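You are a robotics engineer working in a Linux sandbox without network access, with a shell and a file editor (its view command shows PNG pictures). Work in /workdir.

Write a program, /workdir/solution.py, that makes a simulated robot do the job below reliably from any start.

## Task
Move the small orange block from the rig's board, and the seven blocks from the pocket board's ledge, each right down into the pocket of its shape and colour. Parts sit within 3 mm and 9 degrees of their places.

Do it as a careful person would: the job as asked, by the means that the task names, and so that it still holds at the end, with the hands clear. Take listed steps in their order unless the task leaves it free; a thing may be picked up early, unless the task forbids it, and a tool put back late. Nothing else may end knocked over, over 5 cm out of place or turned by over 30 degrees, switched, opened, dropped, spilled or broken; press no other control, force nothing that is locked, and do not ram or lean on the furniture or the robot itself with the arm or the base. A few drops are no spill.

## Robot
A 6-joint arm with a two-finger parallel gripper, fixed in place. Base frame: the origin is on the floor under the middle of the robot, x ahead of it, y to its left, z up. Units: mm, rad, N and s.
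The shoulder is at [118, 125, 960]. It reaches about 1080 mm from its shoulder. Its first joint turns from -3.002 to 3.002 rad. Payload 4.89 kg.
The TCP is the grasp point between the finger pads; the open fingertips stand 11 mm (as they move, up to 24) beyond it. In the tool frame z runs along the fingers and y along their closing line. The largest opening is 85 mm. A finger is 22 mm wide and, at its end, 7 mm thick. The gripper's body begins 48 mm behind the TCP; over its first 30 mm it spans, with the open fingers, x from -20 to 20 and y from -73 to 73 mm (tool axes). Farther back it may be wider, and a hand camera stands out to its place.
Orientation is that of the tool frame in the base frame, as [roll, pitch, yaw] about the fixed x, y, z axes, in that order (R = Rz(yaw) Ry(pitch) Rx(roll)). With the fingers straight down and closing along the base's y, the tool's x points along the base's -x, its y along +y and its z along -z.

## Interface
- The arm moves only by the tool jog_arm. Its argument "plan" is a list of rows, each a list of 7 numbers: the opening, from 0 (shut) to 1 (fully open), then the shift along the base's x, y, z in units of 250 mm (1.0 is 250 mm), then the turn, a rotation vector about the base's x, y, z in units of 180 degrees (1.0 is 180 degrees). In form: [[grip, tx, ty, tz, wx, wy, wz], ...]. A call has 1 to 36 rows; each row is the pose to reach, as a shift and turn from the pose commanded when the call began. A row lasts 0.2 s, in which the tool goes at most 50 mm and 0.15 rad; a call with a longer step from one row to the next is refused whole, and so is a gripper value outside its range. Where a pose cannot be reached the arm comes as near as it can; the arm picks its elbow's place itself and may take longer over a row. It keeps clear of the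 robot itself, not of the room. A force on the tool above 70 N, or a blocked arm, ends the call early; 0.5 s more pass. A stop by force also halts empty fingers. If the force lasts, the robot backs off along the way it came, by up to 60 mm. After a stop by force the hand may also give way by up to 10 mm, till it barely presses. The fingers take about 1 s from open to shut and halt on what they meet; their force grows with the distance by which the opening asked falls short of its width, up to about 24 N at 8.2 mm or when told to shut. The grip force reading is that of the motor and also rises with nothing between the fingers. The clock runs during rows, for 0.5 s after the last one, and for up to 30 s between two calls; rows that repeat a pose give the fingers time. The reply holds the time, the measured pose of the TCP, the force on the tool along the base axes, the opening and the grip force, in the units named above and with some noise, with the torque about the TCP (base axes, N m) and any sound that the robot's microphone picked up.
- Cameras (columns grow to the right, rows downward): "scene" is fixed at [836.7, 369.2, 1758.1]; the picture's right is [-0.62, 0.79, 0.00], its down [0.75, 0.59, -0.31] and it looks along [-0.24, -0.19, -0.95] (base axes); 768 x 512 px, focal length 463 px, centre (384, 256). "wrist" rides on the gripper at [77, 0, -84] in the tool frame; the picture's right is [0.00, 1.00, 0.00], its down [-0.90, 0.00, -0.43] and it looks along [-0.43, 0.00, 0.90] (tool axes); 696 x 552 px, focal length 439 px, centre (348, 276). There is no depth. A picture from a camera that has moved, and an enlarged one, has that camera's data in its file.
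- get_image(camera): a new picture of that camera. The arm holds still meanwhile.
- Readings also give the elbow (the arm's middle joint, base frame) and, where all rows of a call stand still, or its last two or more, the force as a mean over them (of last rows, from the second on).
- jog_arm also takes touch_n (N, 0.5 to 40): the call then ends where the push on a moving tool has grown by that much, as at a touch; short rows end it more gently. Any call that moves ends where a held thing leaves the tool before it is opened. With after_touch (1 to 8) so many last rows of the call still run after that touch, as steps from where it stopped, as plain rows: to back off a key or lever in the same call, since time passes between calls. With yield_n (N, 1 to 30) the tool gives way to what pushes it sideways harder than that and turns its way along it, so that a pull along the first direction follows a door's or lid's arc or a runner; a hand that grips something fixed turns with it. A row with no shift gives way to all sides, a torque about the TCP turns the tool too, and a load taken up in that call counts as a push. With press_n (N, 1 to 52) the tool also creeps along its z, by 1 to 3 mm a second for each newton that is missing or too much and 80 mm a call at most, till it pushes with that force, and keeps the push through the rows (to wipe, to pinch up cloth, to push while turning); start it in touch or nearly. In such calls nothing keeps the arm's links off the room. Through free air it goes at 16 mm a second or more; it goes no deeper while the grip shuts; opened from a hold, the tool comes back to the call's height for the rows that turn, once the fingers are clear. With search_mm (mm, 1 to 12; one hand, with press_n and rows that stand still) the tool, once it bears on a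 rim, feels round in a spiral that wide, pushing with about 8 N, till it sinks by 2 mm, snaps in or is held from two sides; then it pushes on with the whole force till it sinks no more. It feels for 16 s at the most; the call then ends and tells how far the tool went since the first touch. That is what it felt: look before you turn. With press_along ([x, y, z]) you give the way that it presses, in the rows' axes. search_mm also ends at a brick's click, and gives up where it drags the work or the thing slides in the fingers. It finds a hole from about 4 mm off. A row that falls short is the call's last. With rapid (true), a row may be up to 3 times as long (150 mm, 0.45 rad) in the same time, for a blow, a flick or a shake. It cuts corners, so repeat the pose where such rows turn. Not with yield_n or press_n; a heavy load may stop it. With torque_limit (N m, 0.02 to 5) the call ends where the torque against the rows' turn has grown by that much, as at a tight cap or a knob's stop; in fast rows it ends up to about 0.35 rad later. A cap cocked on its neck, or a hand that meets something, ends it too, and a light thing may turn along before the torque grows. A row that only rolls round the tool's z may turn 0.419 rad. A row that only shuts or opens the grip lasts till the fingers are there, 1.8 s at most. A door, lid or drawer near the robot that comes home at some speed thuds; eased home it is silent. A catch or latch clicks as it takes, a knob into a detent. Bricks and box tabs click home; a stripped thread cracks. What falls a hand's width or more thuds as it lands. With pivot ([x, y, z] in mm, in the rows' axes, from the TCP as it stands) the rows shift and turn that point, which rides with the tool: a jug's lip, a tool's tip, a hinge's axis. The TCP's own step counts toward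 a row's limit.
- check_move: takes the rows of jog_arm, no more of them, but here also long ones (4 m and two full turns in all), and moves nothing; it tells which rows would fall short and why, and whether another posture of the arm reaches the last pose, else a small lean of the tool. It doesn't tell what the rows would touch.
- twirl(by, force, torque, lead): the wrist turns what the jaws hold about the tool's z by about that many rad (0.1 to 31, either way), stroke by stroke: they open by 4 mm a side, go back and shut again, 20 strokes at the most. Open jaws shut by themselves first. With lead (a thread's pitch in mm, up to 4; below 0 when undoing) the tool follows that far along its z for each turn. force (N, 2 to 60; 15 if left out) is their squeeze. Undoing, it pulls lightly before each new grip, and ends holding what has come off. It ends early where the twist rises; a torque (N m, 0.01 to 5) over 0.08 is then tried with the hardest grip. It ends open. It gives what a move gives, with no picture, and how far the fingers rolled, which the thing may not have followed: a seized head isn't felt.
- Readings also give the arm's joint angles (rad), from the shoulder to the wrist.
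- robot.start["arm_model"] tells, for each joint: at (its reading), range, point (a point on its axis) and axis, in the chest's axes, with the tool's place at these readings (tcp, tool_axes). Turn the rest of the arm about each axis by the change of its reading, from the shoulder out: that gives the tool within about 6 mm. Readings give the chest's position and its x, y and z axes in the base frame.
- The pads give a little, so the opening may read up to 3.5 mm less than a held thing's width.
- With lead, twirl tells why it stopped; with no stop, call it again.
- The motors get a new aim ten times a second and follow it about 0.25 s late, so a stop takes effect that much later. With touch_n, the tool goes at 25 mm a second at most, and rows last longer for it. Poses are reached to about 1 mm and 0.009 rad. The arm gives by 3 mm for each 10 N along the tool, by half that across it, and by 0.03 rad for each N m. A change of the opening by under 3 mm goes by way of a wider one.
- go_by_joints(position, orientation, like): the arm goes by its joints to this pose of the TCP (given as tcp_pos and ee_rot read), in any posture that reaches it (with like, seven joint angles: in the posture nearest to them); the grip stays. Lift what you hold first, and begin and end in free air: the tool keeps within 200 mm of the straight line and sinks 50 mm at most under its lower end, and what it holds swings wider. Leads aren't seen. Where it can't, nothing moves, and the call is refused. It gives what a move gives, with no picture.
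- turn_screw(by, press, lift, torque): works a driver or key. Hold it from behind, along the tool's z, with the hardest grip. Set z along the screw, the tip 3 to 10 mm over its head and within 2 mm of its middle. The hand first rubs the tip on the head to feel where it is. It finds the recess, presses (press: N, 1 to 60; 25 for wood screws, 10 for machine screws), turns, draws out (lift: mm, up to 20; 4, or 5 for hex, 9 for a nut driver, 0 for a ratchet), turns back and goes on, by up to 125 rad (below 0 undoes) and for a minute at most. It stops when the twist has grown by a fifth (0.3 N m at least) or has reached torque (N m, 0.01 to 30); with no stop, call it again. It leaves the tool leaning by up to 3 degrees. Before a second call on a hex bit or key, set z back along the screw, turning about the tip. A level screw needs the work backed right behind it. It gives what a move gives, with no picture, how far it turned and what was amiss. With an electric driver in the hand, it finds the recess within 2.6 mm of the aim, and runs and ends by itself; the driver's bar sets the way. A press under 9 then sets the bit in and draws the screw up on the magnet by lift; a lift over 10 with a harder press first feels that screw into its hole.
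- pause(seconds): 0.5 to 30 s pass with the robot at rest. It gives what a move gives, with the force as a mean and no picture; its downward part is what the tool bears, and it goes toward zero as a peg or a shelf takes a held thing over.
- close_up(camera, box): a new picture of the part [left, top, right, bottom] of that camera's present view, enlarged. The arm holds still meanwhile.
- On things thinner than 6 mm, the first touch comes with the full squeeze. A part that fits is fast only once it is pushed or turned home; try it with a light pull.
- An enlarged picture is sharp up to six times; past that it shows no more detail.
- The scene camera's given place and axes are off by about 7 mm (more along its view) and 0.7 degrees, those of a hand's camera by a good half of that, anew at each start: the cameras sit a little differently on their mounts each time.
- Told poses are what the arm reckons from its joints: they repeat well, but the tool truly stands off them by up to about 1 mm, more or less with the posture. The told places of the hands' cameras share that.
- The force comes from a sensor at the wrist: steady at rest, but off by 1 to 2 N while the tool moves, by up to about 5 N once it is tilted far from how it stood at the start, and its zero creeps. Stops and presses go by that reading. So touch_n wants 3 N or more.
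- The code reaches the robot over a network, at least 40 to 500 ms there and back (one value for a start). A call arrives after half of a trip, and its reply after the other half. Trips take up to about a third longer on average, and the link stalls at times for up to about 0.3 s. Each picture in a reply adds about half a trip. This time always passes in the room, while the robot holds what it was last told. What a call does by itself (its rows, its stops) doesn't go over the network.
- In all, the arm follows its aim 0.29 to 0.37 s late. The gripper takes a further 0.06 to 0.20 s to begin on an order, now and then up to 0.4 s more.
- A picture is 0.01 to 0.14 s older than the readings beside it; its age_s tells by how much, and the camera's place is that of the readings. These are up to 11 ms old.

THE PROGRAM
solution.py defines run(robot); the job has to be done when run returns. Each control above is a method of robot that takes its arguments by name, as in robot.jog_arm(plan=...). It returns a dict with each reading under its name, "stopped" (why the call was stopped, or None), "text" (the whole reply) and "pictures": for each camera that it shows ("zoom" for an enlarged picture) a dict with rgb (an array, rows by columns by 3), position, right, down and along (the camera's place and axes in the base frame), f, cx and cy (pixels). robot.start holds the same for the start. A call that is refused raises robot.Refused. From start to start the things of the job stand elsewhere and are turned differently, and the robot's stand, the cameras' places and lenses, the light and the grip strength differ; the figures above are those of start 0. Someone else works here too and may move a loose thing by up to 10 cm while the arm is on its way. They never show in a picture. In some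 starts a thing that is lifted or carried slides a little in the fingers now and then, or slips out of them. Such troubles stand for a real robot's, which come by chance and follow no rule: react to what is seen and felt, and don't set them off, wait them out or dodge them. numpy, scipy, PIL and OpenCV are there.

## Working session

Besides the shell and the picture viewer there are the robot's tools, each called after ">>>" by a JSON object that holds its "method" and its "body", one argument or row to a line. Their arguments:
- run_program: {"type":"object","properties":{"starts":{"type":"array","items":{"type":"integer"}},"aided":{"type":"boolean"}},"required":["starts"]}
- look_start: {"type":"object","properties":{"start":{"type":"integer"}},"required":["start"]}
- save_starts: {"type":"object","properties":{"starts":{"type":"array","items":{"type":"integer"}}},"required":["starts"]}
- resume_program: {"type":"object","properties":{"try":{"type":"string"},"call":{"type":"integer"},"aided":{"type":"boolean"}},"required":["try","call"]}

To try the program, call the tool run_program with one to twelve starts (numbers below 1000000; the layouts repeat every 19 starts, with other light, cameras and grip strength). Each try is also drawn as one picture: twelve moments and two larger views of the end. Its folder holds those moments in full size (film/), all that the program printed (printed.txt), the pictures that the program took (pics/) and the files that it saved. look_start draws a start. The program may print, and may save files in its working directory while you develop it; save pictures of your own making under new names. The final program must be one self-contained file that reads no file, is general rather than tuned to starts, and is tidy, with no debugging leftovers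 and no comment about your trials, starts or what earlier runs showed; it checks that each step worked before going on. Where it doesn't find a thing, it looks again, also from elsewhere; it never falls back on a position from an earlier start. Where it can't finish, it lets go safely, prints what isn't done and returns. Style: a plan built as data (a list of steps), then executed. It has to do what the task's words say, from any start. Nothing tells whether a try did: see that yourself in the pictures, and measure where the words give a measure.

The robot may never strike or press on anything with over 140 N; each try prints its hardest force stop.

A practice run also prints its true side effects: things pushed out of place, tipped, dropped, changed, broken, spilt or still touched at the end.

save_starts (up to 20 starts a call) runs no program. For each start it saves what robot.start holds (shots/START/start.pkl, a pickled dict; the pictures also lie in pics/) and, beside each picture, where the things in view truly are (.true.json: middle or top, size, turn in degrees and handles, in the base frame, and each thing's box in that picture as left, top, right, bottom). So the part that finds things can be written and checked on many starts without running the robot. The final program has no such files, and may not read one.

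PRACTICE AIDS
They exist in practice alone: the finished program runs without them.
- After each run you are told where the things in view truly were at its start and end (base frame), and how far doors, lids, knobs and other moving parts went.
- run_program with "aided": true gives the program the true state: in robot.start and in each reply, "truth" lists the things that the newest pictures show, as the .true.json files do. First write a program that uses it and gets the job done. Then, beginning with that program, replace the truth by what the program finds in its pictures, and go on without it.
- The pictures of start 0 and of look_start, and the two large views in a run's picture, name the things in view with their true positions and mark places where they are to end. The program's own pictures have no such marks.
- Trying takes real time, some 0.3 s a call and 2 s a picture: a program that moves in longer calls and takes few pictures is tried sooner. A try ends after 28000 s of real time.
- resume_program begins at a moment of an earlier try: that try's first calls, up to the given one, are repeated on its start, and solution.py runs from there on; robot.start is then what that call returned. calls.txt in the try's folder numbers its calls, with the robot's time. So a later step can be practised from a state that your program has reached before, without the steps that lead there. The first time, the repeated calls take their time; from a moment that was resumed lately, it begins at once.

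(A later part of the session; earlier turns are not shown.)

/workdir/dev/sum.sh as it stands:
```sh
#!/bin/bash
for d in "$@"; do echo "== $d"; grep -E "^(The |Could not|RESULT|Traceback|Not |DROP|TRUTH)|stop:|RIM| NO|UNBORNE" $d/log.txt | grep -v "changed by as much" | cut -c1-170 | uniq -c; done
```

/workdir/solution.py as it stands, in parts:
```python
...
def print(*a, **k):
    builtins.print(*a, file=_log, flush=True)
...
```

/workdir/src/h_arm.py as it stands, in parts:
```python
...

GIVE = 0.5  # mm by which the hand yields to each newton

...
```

```bash
cd /workdir && dev/sum.sh runs/025* | cut -c1-110 | grep -v " fit white"
```

```text
== runs/025_start6
      1 DROP offset 2.8
      1       down off [ 0.13 -0.01  0.  ] end [-0.93  2.31 11.08] [-0.1, 0.4, 0.3] RIM
      1       stop: TIMEOUT [-11.5, -6.8, 12.2]
      1       felt [-0.35 -0.62  0.18] [3.9, 2.8, -1.0] time_s: 96.9 tcp_pos: [672.6, 388.2, 802.5] ee_rot: [-
      1       stop: RESYNC [-2.   -1.35  0.29] [-2.16  7.53 -1.19]
      1 DROP feel at bottom
      1       stop: TIMEOUT [-12.4, -11.0, 13.4]
      1       stop: after [3.0, 3.9, 1.3]
      1       stop: RESYNC [-1.75 -1.78 -0.77] [-2.32  4.71  1.61]
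      1 DROP offset 1.6
      1       down off [-0.45 -0.25  0.  ] end [-0.42  0.08  9.51] [0.5, 0.2, 0.3] RIM
      1       stop: TIMEOUT [0.1, 7.3, 10.0]
      1       felt [-0.17  0.12 -0.14] [3.0, 1.1, 0.4] time_s: 201.4 tcp_pos: [751.5, 307.1, 802.5] ee_rot: [3
      1 DROP feel at bottom
      1       stop: TIMEOUT [5.4, 5.7, 6.3]
      1       stop: after [-1.0, -1.1, 2.4]
      1 DROP offset 2.7
      1       down off [0.32 0.68 0.  ] end [ 2.18 -1.78 11.14] [-0.1, 0.7, 0.7] RIM
      1       stop: TIMEOUT [4.4, -3.4, 8.6]
      1       felt [-0.63 -0.06 -0.85] [1.8, 2.6, 1.2] time_s: 308.5 tcp_pos: [711.1, 347.9, 802.3] ee_rot: [-
      1 DROP feel at bottom
      1       stop: TIMEOUT [0.4, -7.7, 9.4]
      1       stop: after [1.1, 1.3, 3.9]
      1       stop: RESYNC [-0.83 -0.03 -2.3 ] [-3.68 10.56  0.13]
      1 DROP offset 1.9
      1       down off [ 0.03 -0.72  0.  ] end [-0.16  1.25  9.72] [-0.2, 0.2, 0.5] RIM
      1       stop: TIMEOUT [-12.6, -2.9, 12.5]
      1       felt [ 0.14 -0.59 -0.66] [2.2, 2.2, -0.9] time_s: 408.3 tcp_pos: [633.1, 425.4, 804.0] ee_rot: [
      1 DROP feel at bottom
      1       stop: TIMEOUT [-8.2, 7.2, 11.3]
      1       stop: after [0.9, 0.2, 2.1]
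      1 TRUTH [('orange', 0), ('green', 0), ('blue', 0), ('red', 0), ('yellow', 0), ('purple', 0), ('white', 0
      1 RESULT seated 8 real 602s cpu 34
== runs/025_start66466
      1 DROP offset 1.5
      1       down off [ 0.14 -0.05  0.  ] end [ 1.26  0.15 12.09] [-0.5, -0.2, 0.5] RIM
      1       stop: TIMEOUT [-13.6, -7.6, 13.0]
      1       felt [-0.82 -0.52  0.89] [3.9, 2.8, -2.7] time_s: 87.0 tcp_pos: [673.6, 317.4, 804.1] ee_rot: [-
      1       stop: RESYNC [-1.54 -1.49  0.6 ] [-7.05  5.68  0.02]
      1 DROP feel at bottom
      1       stop: TIMEOUT [-14.8, -11.2, 13.3]
      1       stop: after [4.1, 3.1, 3.2]
      1       stop: RESYNC [-1.43 -2.   -1.4 ] [-4.83  6.45  0.99]
      1 DROP offset 2.1
      1       down off [ 0.24 -0.12  0.  ] end [-1.04 -1.78 11.  ] [0.1, -0.2, 0.6] RIM
      1       stop: TIMEOUT [-0.4, 6.5, 10.2]
      1       felt [ 0.44  0.03 -0.67] [0.1, 0.4, 0.4] time_s: 176.4 tcp_pos: [752.7, 235.9, 802.8] ee_rot: [3
      1 DROP feel at bottom
      1       stop: TIMEOUT [6.0, -3.3, 9.0]
      1       stop: after [-0.8, -0.8, 9.2]
      1       stop: RESYNC [ 0.09 -0.04 -3.7 ] [0.98 0.19 0.01]
      1 DROP offset 2.1
      1       down off [-0.15  0.41  0.  ] end [1.95 0.39 9.84] [-0.2, 0.0, 0.2] RIM
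      1       stop: TIMEOUT [0.9, -9.6, 10.3]
      1       felt [ 0.14 -0.11 -0.75] [0.1, 0.5, 0.5] time_s: 259.9 tcp_pos: [713.2, 278.5, 802.4] ee_rot: [3
      1 DROP feel at bottom
      1       stop: TIMEOUT [-8.9, 1.5, 11.7]
      1       stop: after [0.1, -0.3, -0.5]
      1 DROP offset 2.5
      1       down off [-0.4  -0.08  0.  ] end [ 2.07 -0.85 10.34] [-0.1, -0.7, 0.7] RIM
      1       stop: TIMEOUT [-11.7, 5.9, 12.5]
      1       felt [-0.74 -1.08 -0.83] [3.1, 0.4, 0.2] time_s: 349.5 tcp_pos: [635.2, 355.1, 804.0] ee_rot: [-
      1 DROP feel at bottom
      1       stop: TIMEOUT [-17.7, -2.5, 14.3]
      1       stop: after [3.8, 0.2, 1.3]
      1       stop: RESYNC [-0.74 -0.75 -2.17] [-6.79 -8.13  0.32]
      1 TRUTH [('orange', 0), ('green', 0), ('blue', 0), ('red', 0), ('yellow', 0), ('purple', 0), ('white', 0
      1 RESULT seated 8 real 543s cpu 37
```

```bash
cd /workdir && sed -i 's/^GIVE = 0.5 /GIVE = 0.4 /' src/h_arm.py && dev/build.sh final && awk 'length>120{print FNR": "length}' solution.py; grep -n "dev\b\|dump\|traceback\|open(\|truth" solution.py; rm -rf dev/src_v5; cp -r src dev/src_v5; cp solution.py dev/final_v5.py; diff dev/final_v4.py solution.py; python -c "
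import random; random.seed(6)
print([19*random.randrange(100,50000)+l for l in (4,5,8,11,16,18,13,17,2,9)]); print([19*random.randrange(100,50000)+l for l in (0,1,3,6,7,10,12,14,15)])"
```

```text
1611 solution.py
1112a1113,1115
> GIVE = 0.4  # mm by which the hand yields to each newton
> 
> 
1150,1154c1153,1161
<         """A straight move through free air."""
<         path = self.kinematics.leg(self.aim, goal, step) + [goal]
<         for first in range(0, len(path), 36):
<             if not self.send(path[first:first + 36]):
<                 raise Trouble("a move was stopped: " + self.reading["stopped"])
---
>         """A straight move through free air. A hand that ends off its goal is sent on from where it stands."""
>         for _ in range(2):
>             path = self.kinematics.leg(self.aim, goal, step) + [goal]
>             for first in range(0, len(path), 36):
>                 if not self.send(path[first:first + 36]):
>                     raise Trouble("a move was stopped: " + self.reading["stopped"])
>             if distance(self.T, goal) < 2.2 and np.linalg.norm(rotvec(self.T[:3, :3] @ goal[:3, :3].T)) < 0.016:
>                 return
>             self.aim = self.T
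1165,1166c1172,1175
<         """Bears down lightly and feels round in a spiral of this width until the held block sinks."""
<         self.send([self.aim] * 3, press_n=8, search_mm=spiral, press_along=[0, 0, -1])
---
>         """Bears down lightly and feels round in a spiral of this width until the held block sinks; then eases off."""
>         unloaded = np.array(self.reading["force"])
>         if self.send([self.aim] * 3, press_n=8, search_mm=spiral, press_along=[0, 0, -1]):
>             self.send([shifted(self.aim, GIVE * (self.reading["force"] - unloaded))] * 2)
[716399, 102225, 605861, 327666, 47763, 2469, 183173, 827239, 732167, 587451]
[947891, 916903, 466548, 399595, 29153, 341459, 610596, 248591, 910666]
```

>>> {"method": "run_program", "body": {
  "starts": [716399,102225,605861,327666,47763,2469,183173,827239,732167,587451]
}}

```text
start 716399: the program ran to its end; ended at 407 s after 244 calls; force stops 0; side effects: none; picture: runs/026_start716399/film.png
truly, at the start (base frame, mm): small orange block middle [726.0, 462.0, 833.0], turned -51.0 degrees; green six-sided block middle [405.0, 279.0, 773.0], turned -154.0 degrees; blue round block middle [454.0, 369.0, 779.0], turned -60.0 degrees; red oblong block middle [605.0, 248.0, 779.0], turned 45.0 degrees; yellow diamond block middle [562.0, 166.0, 773.0], turned -93.0 degrees; purple five-sided block middle [529.0, 210.0, 773.0], turned -110.0 degrees; white tapered block middle [590.0, 102.0, 773.0], turned -135.0 degrees; pink half-round block middle [531.0, 104.0, 773.0], turned 14.0 degrees; flat digital scale tare button middle [855.0, 84.0, 779.0], slid to -0.0 (shut 0.0, open 2.0); flat digital scale middle [877.0, 184.0, 769.0], turned -45.0 degrees; red reject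 tray middle [570.0, 412.0, 774.0], turned -45.0 degrees; brass hex nut middle [933.0, -14.0, 785.0], turned -43.0 degrees; green pass tray middle [515.0, 466.0, 774.0], turned -45.0 degrees; M8 thread gauge middle [933.0, -14.0, 777.0], turned -43.0 degrees
truly, at the end (base frame, mm): small orange block middle [673.0, 317.0, 777.0], turned -45.0 degrees; green six-sided block middle [676.0, 240.0, 777.0], turned -150.0 degrees; blue round block middle [752.0, 237.0, 777.0], turned -87.0 degrees; red oblong block middle [596.0, 319.0, 777.0], turned 11.0 degrees; yellow diamond block middle [713.0, 277.0, 777.0], turned -74.0 degrees; purple five-sided block middle [715.0, 202.0, 777.0], turned 45.0 degrees; white tapered block middle [634.0, 356.0, 777.0], turned 136.0 degrees; pink half-round block middle [636.0, 280.0, 777.0], turned -106.0 degrees; red reject tray middle [570.0, 412.0, 774.0], turned -45.0 degrees; flat digital scale tare button middle [855.0, 84.0, 779.0], slid to -0.0 (shut 0.0, open 2.0); green pass tray middle [515.0, 466.0, 774.0], turned -45.0 degrees; flat digital scale middle [877.0, 184.0, 769.0], turned -45.0 degrees
truly, parts that move: flat digital scale tare button slides from 0 (shut) to 2 (open) mm: -0 at the start, -0 to -0 on the way, -0 at the end
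Done: find the pocket board.
Done: measure the pocket board.
Done: look over the table.
Done: find the rig.
Done: find the white block.
Done: seat the orange block.
Done: seat the green block.
Done: seat the blue block.
Done: seat the red block.
Done: seat the yellow block.
Done: seat the purple block.
Done: seat the white block.
Done: seat the pink block.
Done: check the pockets.
Done: take the hand away.
All the blocks are in their pockets.

start 102225: the program ran to its end; ended at 438 s after 307 calls; force stops 0; side effects: none; picture: runs/026_start102225/film.png
truly, at the start (base frame, mm): small orange block middle [790.0, 595.0, 833.0], turned -130.0 degrees; green six-sided block middle [462.0, 483.0, 773.0], turned -115.0 degrees; blue round block middle [590.0, 477.0, 773.0], turned -106.0 degrees; red oblong block middle [551.0, 382.0, 773.0], turned 46.0 degrees; yellow diamond block middle [599.0, 363.0, 773.0], turned -9.0 degrees; purple five-sided block middle [681.0, 384.0, 770.0], turned 108.0 degrees; white tapered block middle [746.0, 379.0, 779.0], turned 40.0 degrees; pink half-round block middle [746.0, 311.0, 770.0], turned 136.0 degrees
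truly, at the end (base frame, mm): small orange block middle [779.0, 494.0, 777.0], turned -134.0 degrees; green six-sided block middle [782.0, 418.0, 777.0], turned -149.0 degrees; blue round block middle [858.0, 415.0, 777.0], turned -120.0 degrees; red oblong block middle [702.0, 497.0, 777.0], turned 10.0 degrees; yellow diamond block middle [819.0, 455.0, 777.0], turned -75.0 degrees; purple five-sided block middle [821.0, 378.0, 777.0], turned 45.0 degrees; white tapered block middle [740.0, 534.0, 777.0], turned 135.0 degrees; pink half-round block middle [742.0, 458.0, 777.0], turned -105.0 degrees; red reject tray middle [676.0, 589.0, 774.0], turned -45.0 degrees; flat digital scale tare button middle [961.0, 261.0, 779.0], slid to -0.0 (shut 0.0, open 2.0); green pass tray middle [621.0, 643.0, 774.0], turned -45.0 degrees; flat digital scale middle [983.0, 361.0, 769.0], turned -45.0 degrees
truly, parts that move: flat digital scale tare button slides from 0 (shut) to 2 (open) mm: -0 at the start, -0 to -0 on the way, -0 at the end
Done: find the pocket board.
Done: measure the pocket board.
Done: look over the table.
Done: find the rig.
Done: find the white block.
Done: seat the orange block.
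Done: seat the green block.
Done: seat the blue block.
Done: seat the red block.
Done: seat the yellow block.
Could not seat the purple block: it is awkward to grip, so it waits till the others are out of the way.
Done: seat the white block.
Could not seat the pink block: it is awkward to grip, so it waits till the others are out of the way.
Done: seat the purple block.
Done: seat the pink block.
Done: check the pockets.
Done: take the hand away.
All the blocks are in their pockets.

start 605861: the program ran to its end; ended at 403 s after 278 calls; force stops 0; side effects: none; picture: runs/026_start605861/film.png
truly, at the start (base frame, mm): small orange block middle [773.0, 559.0, 833.0], turned 104.0 degrees; green six-sided block middle [470.0, 335.0, 773.0], turned 131.0 degrees; blue round block middle [532.0, 446.0, 779.0], turned -50.0 degrees; red oblong block middle [486.0, 401.0, 773.0], turned -74.0 degrees; yellow diamond block middle [558.0, 267.0, 773.0], turned -159.0 degrees; purple five-sided block middle [646.0, 349.0, 779.0], turned 94.0 degrees; white tapered block middle [685.0, 237.0, 771.0], turned 127.0 degrees; pink half-round block middle [746.0, 146.0, 773.0], turned -16.0 degrees
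truly, at the end (base frame, mm): small orange block middle [709.0, 423.0, 777.0], turned 135.0 degrees; green six-sided block middle [711.0, 347.0, 777.0], turned 150.0 degrees; blue round block middle [788.0, 343.0, 777.0], turned -65.0 degrees; red oblong block middle [632.0, 426.0, 777.0], turned 9.0 degrees; yellow diamond block middle [748.0, 384.0, 777.0], turned -75.0 degrees; purple five-sided block middle [750.0, 308.0, 777.0], turned 44.0 degrees; white tapered block middle [669.0, 463.0, 777.0], turned 135.0 degrees; pink half-round block middle [672.0, 386.0, 777.0], turned -106.0 degrees; red reject tray middle [605.0, 518.0, 774.0], turned -45.0 degrees; flat digital scale tare button middle [890.0, 190.0, 779.0], slid to -0.0 (shut 0.0, open 2.0); green pass tray middle [551.0, 572.0, 774.0], turned -45.0 degrees; flat digital scale middle [912.0, 290.0, 769.0], turned -45.0 degrees
truly, parts that move: flat digital scale tare button slides from 0 (shut) to 2 (open) mm: -0 at the start, -0 to -0 on the way, -0 at the end
Done: find the pocket board.
Done: measure the pocket board.
Done: look over the table.
Done: find the rig.
Done: find the white block.
Done: seat the orange block.
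Done: seat the green block.
Done: seat the blue block.
Done: seat the red block.
Done: seat the yellow block.
Done: seat the purple block.
Could not seat the white block: it is awkward to grip, so it waits till the others are out of the way.
Done: seat the pink block.
Done: seat the white block.
Done: check the pockets.
Done: take the hand away.
All the blocks are in their pockets.

start 327666: the program ran to its end; ended at 385 s after 273 calls; force stops 0; side effects: none; picture: runs/026_start327666/film.png
truly, at the start (base frame, mm): small orange block middle [682.0, 660.0, 833.0], turned -97.0 degrees; green six-sided block middle [358.0, 405.0, 773.0], turned -141.0 degrees; blue round block middle [389.0, 526.0, 773.0], turned -45.0 degrees; red oblong block middle [379.0, 451.0, 773.0], turned -123.0 degrees; yellow diamond block middle [516.0, 488.0, 779.0], turned -60.0 degrees; purple five-sided block middle [466.0, 394.0, 773.0], turned 6.0 degrees; white tapered block middle [501.0, 353.0, 773.0], turned 118.0 degrees; pink half-round block middle [583.0, 235.0, 773.0], turned 40.0 degrees; red reject tray middle [535.0, 588.0, 774.0], turned -45.0 degrees; flat digital scale tare button middle [820.0, 261.0, 779.0], slid to -0.0 (shut 0.0, open 2.0); green pass tray middle [480.0, 643.0, 774.0], turned -45.0 degrees; flat digital scale middle [841.0, 361.0, 769.0], turned -45.0 degrees
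truly, at the end (base frame, mm): small orange block middle [638.0, 493.0, 777.0], turned -135.0 degrees; green six-sided block middle [640.0, 417.0, 777.0], turned -149.0 degrees; blue round block middle [717.0, 414.0, 777.0], turned -71.0 degrees; red oblong block middle [561.0, 497.0, 777.0], turned -171.0 degrees; yellow diamond block middle [677.0, 454.0, 777.0], turned -75.0 degrees; purple five-sided block middle [680.0, 378.0, 777.0], turned 46.0 degrees; white tapered block middle [598.0, 533.0, 777.0], turned 136.0 degrees; pink half-round block middle [600.0, 457.0, 777.0], turned -104.0 degrees; red reject tray middle [535.0, 588.0, 774.0], turned -45.0 degrees; flat digital scale tare button middle [820.0, 261.0, 779.0], slid to -0.0 (shut 0.0, open 2.0); green pass tray middle [480.0, 643.0, 774.0], turned -45.0 degrees; flat digital scale middle [841.0, 361.0, 769.0], turned -45.0 degrees
truly, parts that move: flat digital scale tare button slides from 0 (shut) to 2 (open) mm: -0 at the start, -0 to -0 on the way, -0 at the end
Done: find the pocket board.
Done: measure the pocket board.
Done: look over the table.
Done: find the rig.
Done: find the white block.
Done: seat the orange block.
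Done: seat the green block.
Could not seat the blue block: it is awkward to grip, so it waits till the others are out of the way.
Done: seat the red block.
Done: seat the yellow block.
Done: seat the purple block.
Done: seat the white block.
Done: seat the pink block.
Done: seat the blue block.
Done: check the pockets.
Done: take the hand away.
All the blocks are in their pockets.

start 47763: the program ran to its end; ended at 429 s after 274 calls; force stops 0; side effects: none; picture: runs/026_start47763/film.png
truly, at the start (base frame, mm): small orange block middle [680.0, 531.0, 833.0], turned -70.0 degrees; green six-sided block middle [322.0, 467.0, 773.0], turned -24.0 degrees; blue round block middle [435.0, 492.0, 779.0], turned 74.0 degrees; red oblong block middle [483.0, 306.0, 773.0], turned 101.0 degrees; yellow diamond block middle [459.0, 396.0, 773.0], turned -100.0 degrees; purple five-sided block middle [556.0, 357.0, 779.0], turned -48.0 degrees; white tapered block middle [577.0, 281.0, 769.0], turned -153.0 degrees; pink half-round block middle [579.0, 227.0, 773.0], turned 34.0 degrees; flat digital scale tare button middle [819.0, 191.0, 779.0], slid to -0.0 (shut 0.0, open 2.0); flat digital scale middle [841.0, 290.0, 769.0], turned -45.0 degrees; brass hex nut middle [898.0, 92.0, 785.0], turned -43.0 degrees; red reject tray middle [534.0, 518.0, 774.0], turned -45.0 degrees; M8 thread gauge middle [898.0, 92.0, 777.0], turned -43.0 degrees
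truly, at the end (base frame, mm): small orange block middle [638.0, 423.0, 777.0], turned -44.0 degrees; green six-sided block middle [641.0, 347.0, 777.0], turned -30.0 degrees; blue round block middle [717.0, 344.0, 777.0], turned 45.0 degrees; red oblong block middle [561.0, 426.0, 777.0], turned -171.0 degrees; yellow diamond block middle [678.0, 383.0, 777.0], turned -75.0 degrees; purple five-sided block middle [680.0, 307.0, 777.0], turned 45.0 degrees; white tapered block middle [598.0, 463.0, 777.0], turned 135.0 degrees; pink half-round block middle [600.0, 386.0, 777.0], turned -106.0 degrees; red reject tray middle [534.0, 518.0, 774.0], turned -45.0 degrees; flat digital scale tare button middle [819.0, 191.0, 779.0], slid to -0.0 (shut 0.0, open 2.0); green pass tray middle [480.0, 572.0, 774.0], turned -45.0 degrees; flat digital scale middle [841.0, 290.0, 769.0], turned -45.0 degrees
truly, parts that move: flat digital scale tare button slides from 0 (shut) to 2 (open) mm: -0 at the start, -0 to -0 on the way, -0 at the end
Done: find the pocket board.
Done: measure the pocket board.
Done: look over the table.
Done: find the rig.
Done: find the white block.
Done: seat the orange block.
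Done: seat the green block.
Done: seat the blue block.
Done: seat the red block.
Done: seat the yellow block.
Done: seat the purple block.
Could not seat the white block: it is awkward to grip, so it waits till the others are out of the way.
Done: seat the pink block.
Done: seat the white block.
Done: check the pockets.
Done: take the hand away.
All the blocks are in their pockets.

start 2469: the program ran to its end; ended at 404 s after 265 calls; force stops 0; side effects: none; picture: runs/026_start2469/film.png
truly, at the start (base frame, mm): small orange block middle [772.0, 589.0, 833.0], turned -15.0 degrees; green six-sided block middle [446.0, 485.0, 773.0], turned -100.0 degrees; blue round block middle [576.0, 496.0, 779.0], turned 156.0 degrees; red oblong block middle [508.0, 410.0, 773.0], turned -66.0 degrees; yellow diamond block middle [662.0, 328.0, 770.0], turned -179.0 degrees; purple five-sided block middle [644.0, 260.0, 773.0], turned -16.0 degrees; white tapered block middle [602.0, 308.0, 773.0], turned 54.0 degrees; pink half-round block middle [792.0, 240.0, 773.0], turned 8.0 degrees
truly, at the end (base frame, mm): small orange block middle [744.0, 458.0, 777.0], turned -45.0 degrees; green six-sided block middle [746.0, 382.0, 777.0], turned -90.0 degrees; blue round block middle [823.0, 379.0, 777.0], turned 144.0 degrees; red oblong block middle [668.0, 461.0, 777.0], turned 9.0 degrees; yellow diamond block middle [784.0, 419.0, 777.0], turned -75.0 degrees; purple five-sided block middle [786.0, 343.0, 777.0], turned 46.0 degrees; white tapered block middle [705.0, 498.0, 777.0], turned 135.0 degrees; pink half-round block middle [707.0, 421.0, 777.0], turned -106.0 degrees; red reject tray middle [641.0, 553.0, 774.0],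 turned -45.0 degrees; flat digital scale tare button middle [926.0, 226.0, 779.0], slid to -0.0 (shut 0.0, open 2.0); green pass tray middle [586.0, 607.0, 774.0], turned -45.0 degrees; flat digital scale middle [948.0, 325.0, 769.0], turned -45.0 degrees
truly, parts that move: flat digital scale tare button slides from 0 (shut) to 2 (open) mm: -0 at the start, -0 to -0 on the way, -0 at the end
Done: find the pocket board.
Done: measure the pocket board.
Done: look over the table.
Done: find the rig.
Done: find the white block.
Done: seat the orange block.
Done: seat the green block.
Done: seat the blue block.
Done: seat the red block.
Could not seat the yellow block: it is awkward to grip, so it waits till the others are out of the way.
Done: seat the purple block.
Done: seat the white block.
Done: seat the pink block.
Done: seat the yellow block.
Done: check the pockets.
Done: take the hand away.
All the blocks are in their pockets.

start 183173: the program ran to its end; ended at 478 s after 246 calls; force stops 0; side effects: none; picture: runs/026_start183173/film.png
truly, at the start (base frame, mm): small orange block middle [664.0, 572.0, 833.0], turned 165.0 degrees; green six-sided block middle [398.0, 349.0, 773.0], turned 105.0 degrees; blue round block middle [475.0, 410.0, 779.0], turned -46.0 degrees; red oblong block middle [462.0, 318.0, 773.0], turned 23.0 degrees; yellow diamond block middle [517.0, 288.0, 773.0], turned 99.0 degrees; purple five-sided block middle [581.0, 240.0, 773.0], turned -128.0 degrees; white tapered block middle [580.0, 173.0, 773.0], turned -100.0 degrees; pink half-round block middle [662.0, 262.0, 779.0], turned 146.0 degrees; flat digital scale tare button middle [855.0, 155.0, 779.0], slid to -0.0 (shut 0.0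, open 2.0)
truly, at the end (base frame, mm): small orange block middle [673.0, 387.0, 777.0], turned 135.0 degrees; green six-sided block middle [677.0, 311.0, 777.0], turned 150.0 degrees; blue round block middle [753.0, 308.0, 777.0], turned -58.0 degrees; red oblong block middle [597.0, 390.0, 777.0], turned 9.0 degrees; yellow diamond block middle [713.0, 348.0, 777.0], turned 105.0 degrees; purple five-sided block middle [715.0, 273.0, 777.0], turned 44.0 degrees; white tapered block middle [633.0, 428.0, 777.0], turned 135.0 degrees; pink half-round block middle [637.0, 351.0, 777.0], turned -104.0 degrees; red reject tray middle [570.0, 482.0, 774.0], turned -45.0 degrees; green pass tray middle [515.0, 537.0, 774.0], turned -45.0 degrees; flat digital scale middle [877.0, 255.0, 769.0], turned -45.0 degrees
truly, parts that move: flat digital scale tare button slides from 0 (shut) to 2 (open) mm: -0 at the start, -0 to -0 on the way, -0 at the end
Done: find the pocket board.
Done: measure the pocket board.
Done: look over the table.
Done: find the rig.
Done: find the white block.
Done: seat the orange block.
Done: seat the green block.
Done: seat the blue block.
Done: seat the red block.
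Done: seat the yellow block.
Done: seat the purple block.
Done: seat the white block.
Done: seat the pink block.
Done: check the pockets.
Done: take the hand away.
All the blocks are in their pockets.

start 827239: the program ran to its end; ended at 332 s after 243 calls; force stops 0; side effects: none; picture: runs/026_start827239/film.png
truly, at the start (base frame, mm): small orange block middle [742.0, 724.0, 833.0], turned 95.0 degrees; green six-sided block middle [468.0, 630.0, 779.0], turned 16.0 degrees; blue round block middle [508.0, 460.0, 773.0], turned 95.0 degrees; red oblong block middle [452.0, 543.0, 773.0], turned 6.0 degrees; yellow diamond block middle [589.0, 503.0, 779.0], turned 101.0 degrees; purple five-sided block middle [585.0, 401.0, 773.0], turned -78.0 degrees; white tapered block middle [682.0, 418.0, 779.0], turned 71.0 degrees; pink half-round block middle [713.0, 268.0, 773.0], turned -4.0 degrees
truly, at the end (base frame, mm): small orange block middle [709.0, 564.0, 777.0], turned 45.0 degrees; green six-sided block middle [711.0, 488.0, 777.0], turned -30.0 degrees; blue round block middle [788.0, 485.0, 777.0], turned 93.0 degrees; red oblong block middle [632.0, 567.0, 777.0], turned 9.0 degrees; yellow diamond block middle [748.0, 525.0, 777.0], turned 105.0 degrees; purple five-sided block middle [751.0, 449.0, 777.0], turned 44.0 degrees; white tapered block middle [669.0, 604.0, 777.0], turned 134.0 degrees; pink half-round block middle [672.0, 527.0, 777.0], turned -106.0 degrees; red reject tray middle [605.0, 659.0, 774.0], turned -45.0 degrees; flat digital scale tare button middle [890.0, 332.0, 779.0], slid to -0.0 (shut 0.0, open 2.0); green pass tray middle [551.0, 713.0, 774.0], turned -45.0 degrees; flat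 digital scale middle [912.0, 431.0, 769.0], turned -45.0 degrees
truly, parts that move: flat digital scale tare button slides from 0 (shut) to 2 (open) mm: -0 at the start, -0 to -0 on the way, -0 at the end
Done: find the pocket board.
Done: measure the pocket board.
Done: look over the table.
Done: find the rig.
Done: find the white block.
Done: seat the orange block.
Done: seat the green block.
Done: seat the blue block.
Done: seat the red block.
Done: seat the yellow block.
Done: seat the purple block.
Done: seat the white block.
Done: seat the pink block.
Done: check the pockets.
Done: take the hand away.
All the blocks are in their pockets.

start 732167: the program ran to its end; ended at 402 s after 251 calls; force stops 0; side effects: none; picture: runs/026_start732167/film.png
truly, at the start (base frame, mm): small orange block middle [672.0, 578.0, 833.0], turned 51.0 degrees; green six-sided block middle [265.0, 428.0, 773.0], turned -118.0 degrees; blue round block middle [413.0, 503.0, 779.0], turned -57.0 degrees; red oblong block middle [468.0, 397.0, 777.0], turned 5.0 degrees; yellow diamond block middle [411.0, 362.0, 773.0], turned -92.0 degrees; purple five-sided block middle [500.0, 358.0, 773.0], turned 18.0 degrees; white tapered block middle [550.0, 274.0, 773.0], turned -160.0 degrees; pink half-round block middle [615.0, 258.0, 776.0], turned -112.0 degrees; green pass tray middle [445.0, 607.0, 774.0], turned -45.0 degrees; red reject tray middle [499.0, 553.0, 774.0], turned -45.0 degrees; undersize washer middle [241.0, 705.0, 765.0], turned -45.0 degrees; large washer middle [269.0, 735.0, 765.0], turned -45.0 degrees; black hex nut middle [214.0, 733.0, 767.0], turned -25.0 degrees; blue goods tray middle [226.0, 750.0, 771.0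], turned -45.0 degrees; hex nut middle [486.0, 730.0, 823.0], turned -30.0 degrees; thin hex bolt middle [183.0, 760.0, 768.0], turned 33.0 degrees
truly, at the end (base frame, mm): small orange block middle [603.0, 458.0, 777.0], turned 45.0 degrees; green six-sided block middle [605.0, 382.0, 777.0], turned -150.0 degrees; blue round block middle [682.0, 379.0, 777.0], turned -83.0 degrees; red oblong block middle [526.0, 461.0, 777.0], turned 10.0 degrees; yellow diamond block middle [642.0, 418.0, 777.0], turned -75.0 degrees; purple five-sided block middle [645.0, 343.0, 777.0], turned 46.0 degrees; white tapered block middle [563.0, 498.0, 777.0], turned 136.0 degrees; pink half-round block middle [566.0, 421.0, 777.0], turned -104.0 degrees; red reject tray middle [499.0, 553.0, 774.0], turned -45.0 degrees; flat digital scale tare button middle [784.0, 226.0, 779.0], slid to -0.0 (shut 0.0, open 2.0); green pass tray middle [445.0, 607.0, 774.0], turned -45.0 degrees; flat digital scale middle [806.0, 325.0, 769.0], turned -45.0 degrees
truly, parts that move: flat digital scale tare button slides from 0 (shut) to 2 (open) mm: -0 at the start, -0 to -0 on the way, -0 at the end
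Done: find the pocket board.
Done: measure the pocket board.
Done: look over the table.
Done: find the rig.
Done: find the white block.
Done: seat the orange block.
Done: seat the green block.
Done: seat the blue block.
Done: seat the red block.
Done: seat the yellow block.
Done: seat the purple block.
Done: seat the white block.
Done: seat the pink block.
Done: check the pockets.
Done: take the hand away.
All the blocks are in their pockets.

start 587451: the program ran to its end; ended at 351 s after 254 calls; force stops 0; side effects: none; picture: runs/026_start587451/film.png
truly, at the start (base frame, mm): small orange block middle [656.0, 617.0, 833.0], turned -118.0 degrees; green six-sided block middle [371.0, 391.0, 773.0], turned 67.0 degrees; blue round block middle [463.0, 471.0, 777.0], turned 178.0 degrees; red oblong block middle [466.0, 342.0, 773.0], turned 175.0 degrees; yellow diamond block middle [571.0, 291.0, 773.0], turned 87.0 degrees; purple five-sided block middle [579.0, 415.0, 779.0], turned -59.0 degrees; white tapered block middle [652.0, 347.0, 779.0], turned 142.0 degrees; pink half-round block middle [659.0, 233.0, 773.0], turned 24.0 degrees; flat digital scale tare button middle [855.0, 226.0, 779.0], slid to -0.0 (shut 0.0, open 2.0); brass hex nut middle [933.0, 128.0, 785.0], turned -43.0 degrees; M8 thread gauge middle [933.0, 128.0, 777.0], turned -43.0 degrees
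truly, at the end (base frame, mm): small orange block middle [673.0, 458.0, 777.0], turned -134.0 degrees; green six-sided block middle [676.0, 382.0, 777.0], turned 30.0 degrees; blue round block middle [752.0, 379.0, 777.0], turned 160.0 degrees; red oblong block middle [596.0, 462.0, 777.0], turned -171.0 degrees; yellow diamond block middle [713.0, 419.0, 777.0], turned 105.0 degrees; purple five-sided block middle [715.0, 343.0, 777.0], turned 45.0 degrees; white tapered block middle [634.0, 498.0, 777.0], turned 135.0 degrees; pink half-round block middle [637.0, 422.0, 777.0], turned -106.0 degrees; red reject tray middle [570.0, 553.0, 774.0], turned -45.0 degrees; flat digital scale tare button middle [855.0, 226.0, 779.0], slid to -0.0 (shut 0.0, open 2.0); green pass tray middle [515.0, 608.0, 774.0], turned -45.0 degrees; flat digital scale middle [877.0, 326.0, 769.0], turned -45.0 degrees
truly, parts that move: flat digital scale tare button slides from 0 (shut) to 2 (open) mm: -0 at the start, -0 to -0 on the way, -0 at the end
Done: find the pocket board.
Done: measure the pocket board.
Done: look over the table.
Done: find the rig.
Done: find the white block.
Done: seat the orange block.
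Done: seat the green block.
Done: seat the blue block.
Done: seat the red block.
Done: seat the yellow block.
Done: seat the purple block.
Done: seat the white block.
Done: seat the pink block.
Done: check the pockets.
Done: take the hand away.
All the blocks are in their pockets.
```

```bash
cd /workdir && cmp solution.py dev/final_v5.py && cmp solution.py runs/026_start716399/solution.py && echo same; python - <<'EOF'
import glob, cv2, numpy as np
tiles=[]
for d in sorted(glob.glob('/workdir/runs/026_*')):
    im=cv2.imread(d+'/film.png')[600:1000,708:1212]
    tiles.append(cv2.resize(im,(378,300),interpolation=cv2.INTER_AREA))
cv2.imwrite('/workdir/dev/ends_026.png',np.vstack([np.hstack(tiles[:5]),np.hstack(tiles[5:])]))
EOF
```

```text
same
```

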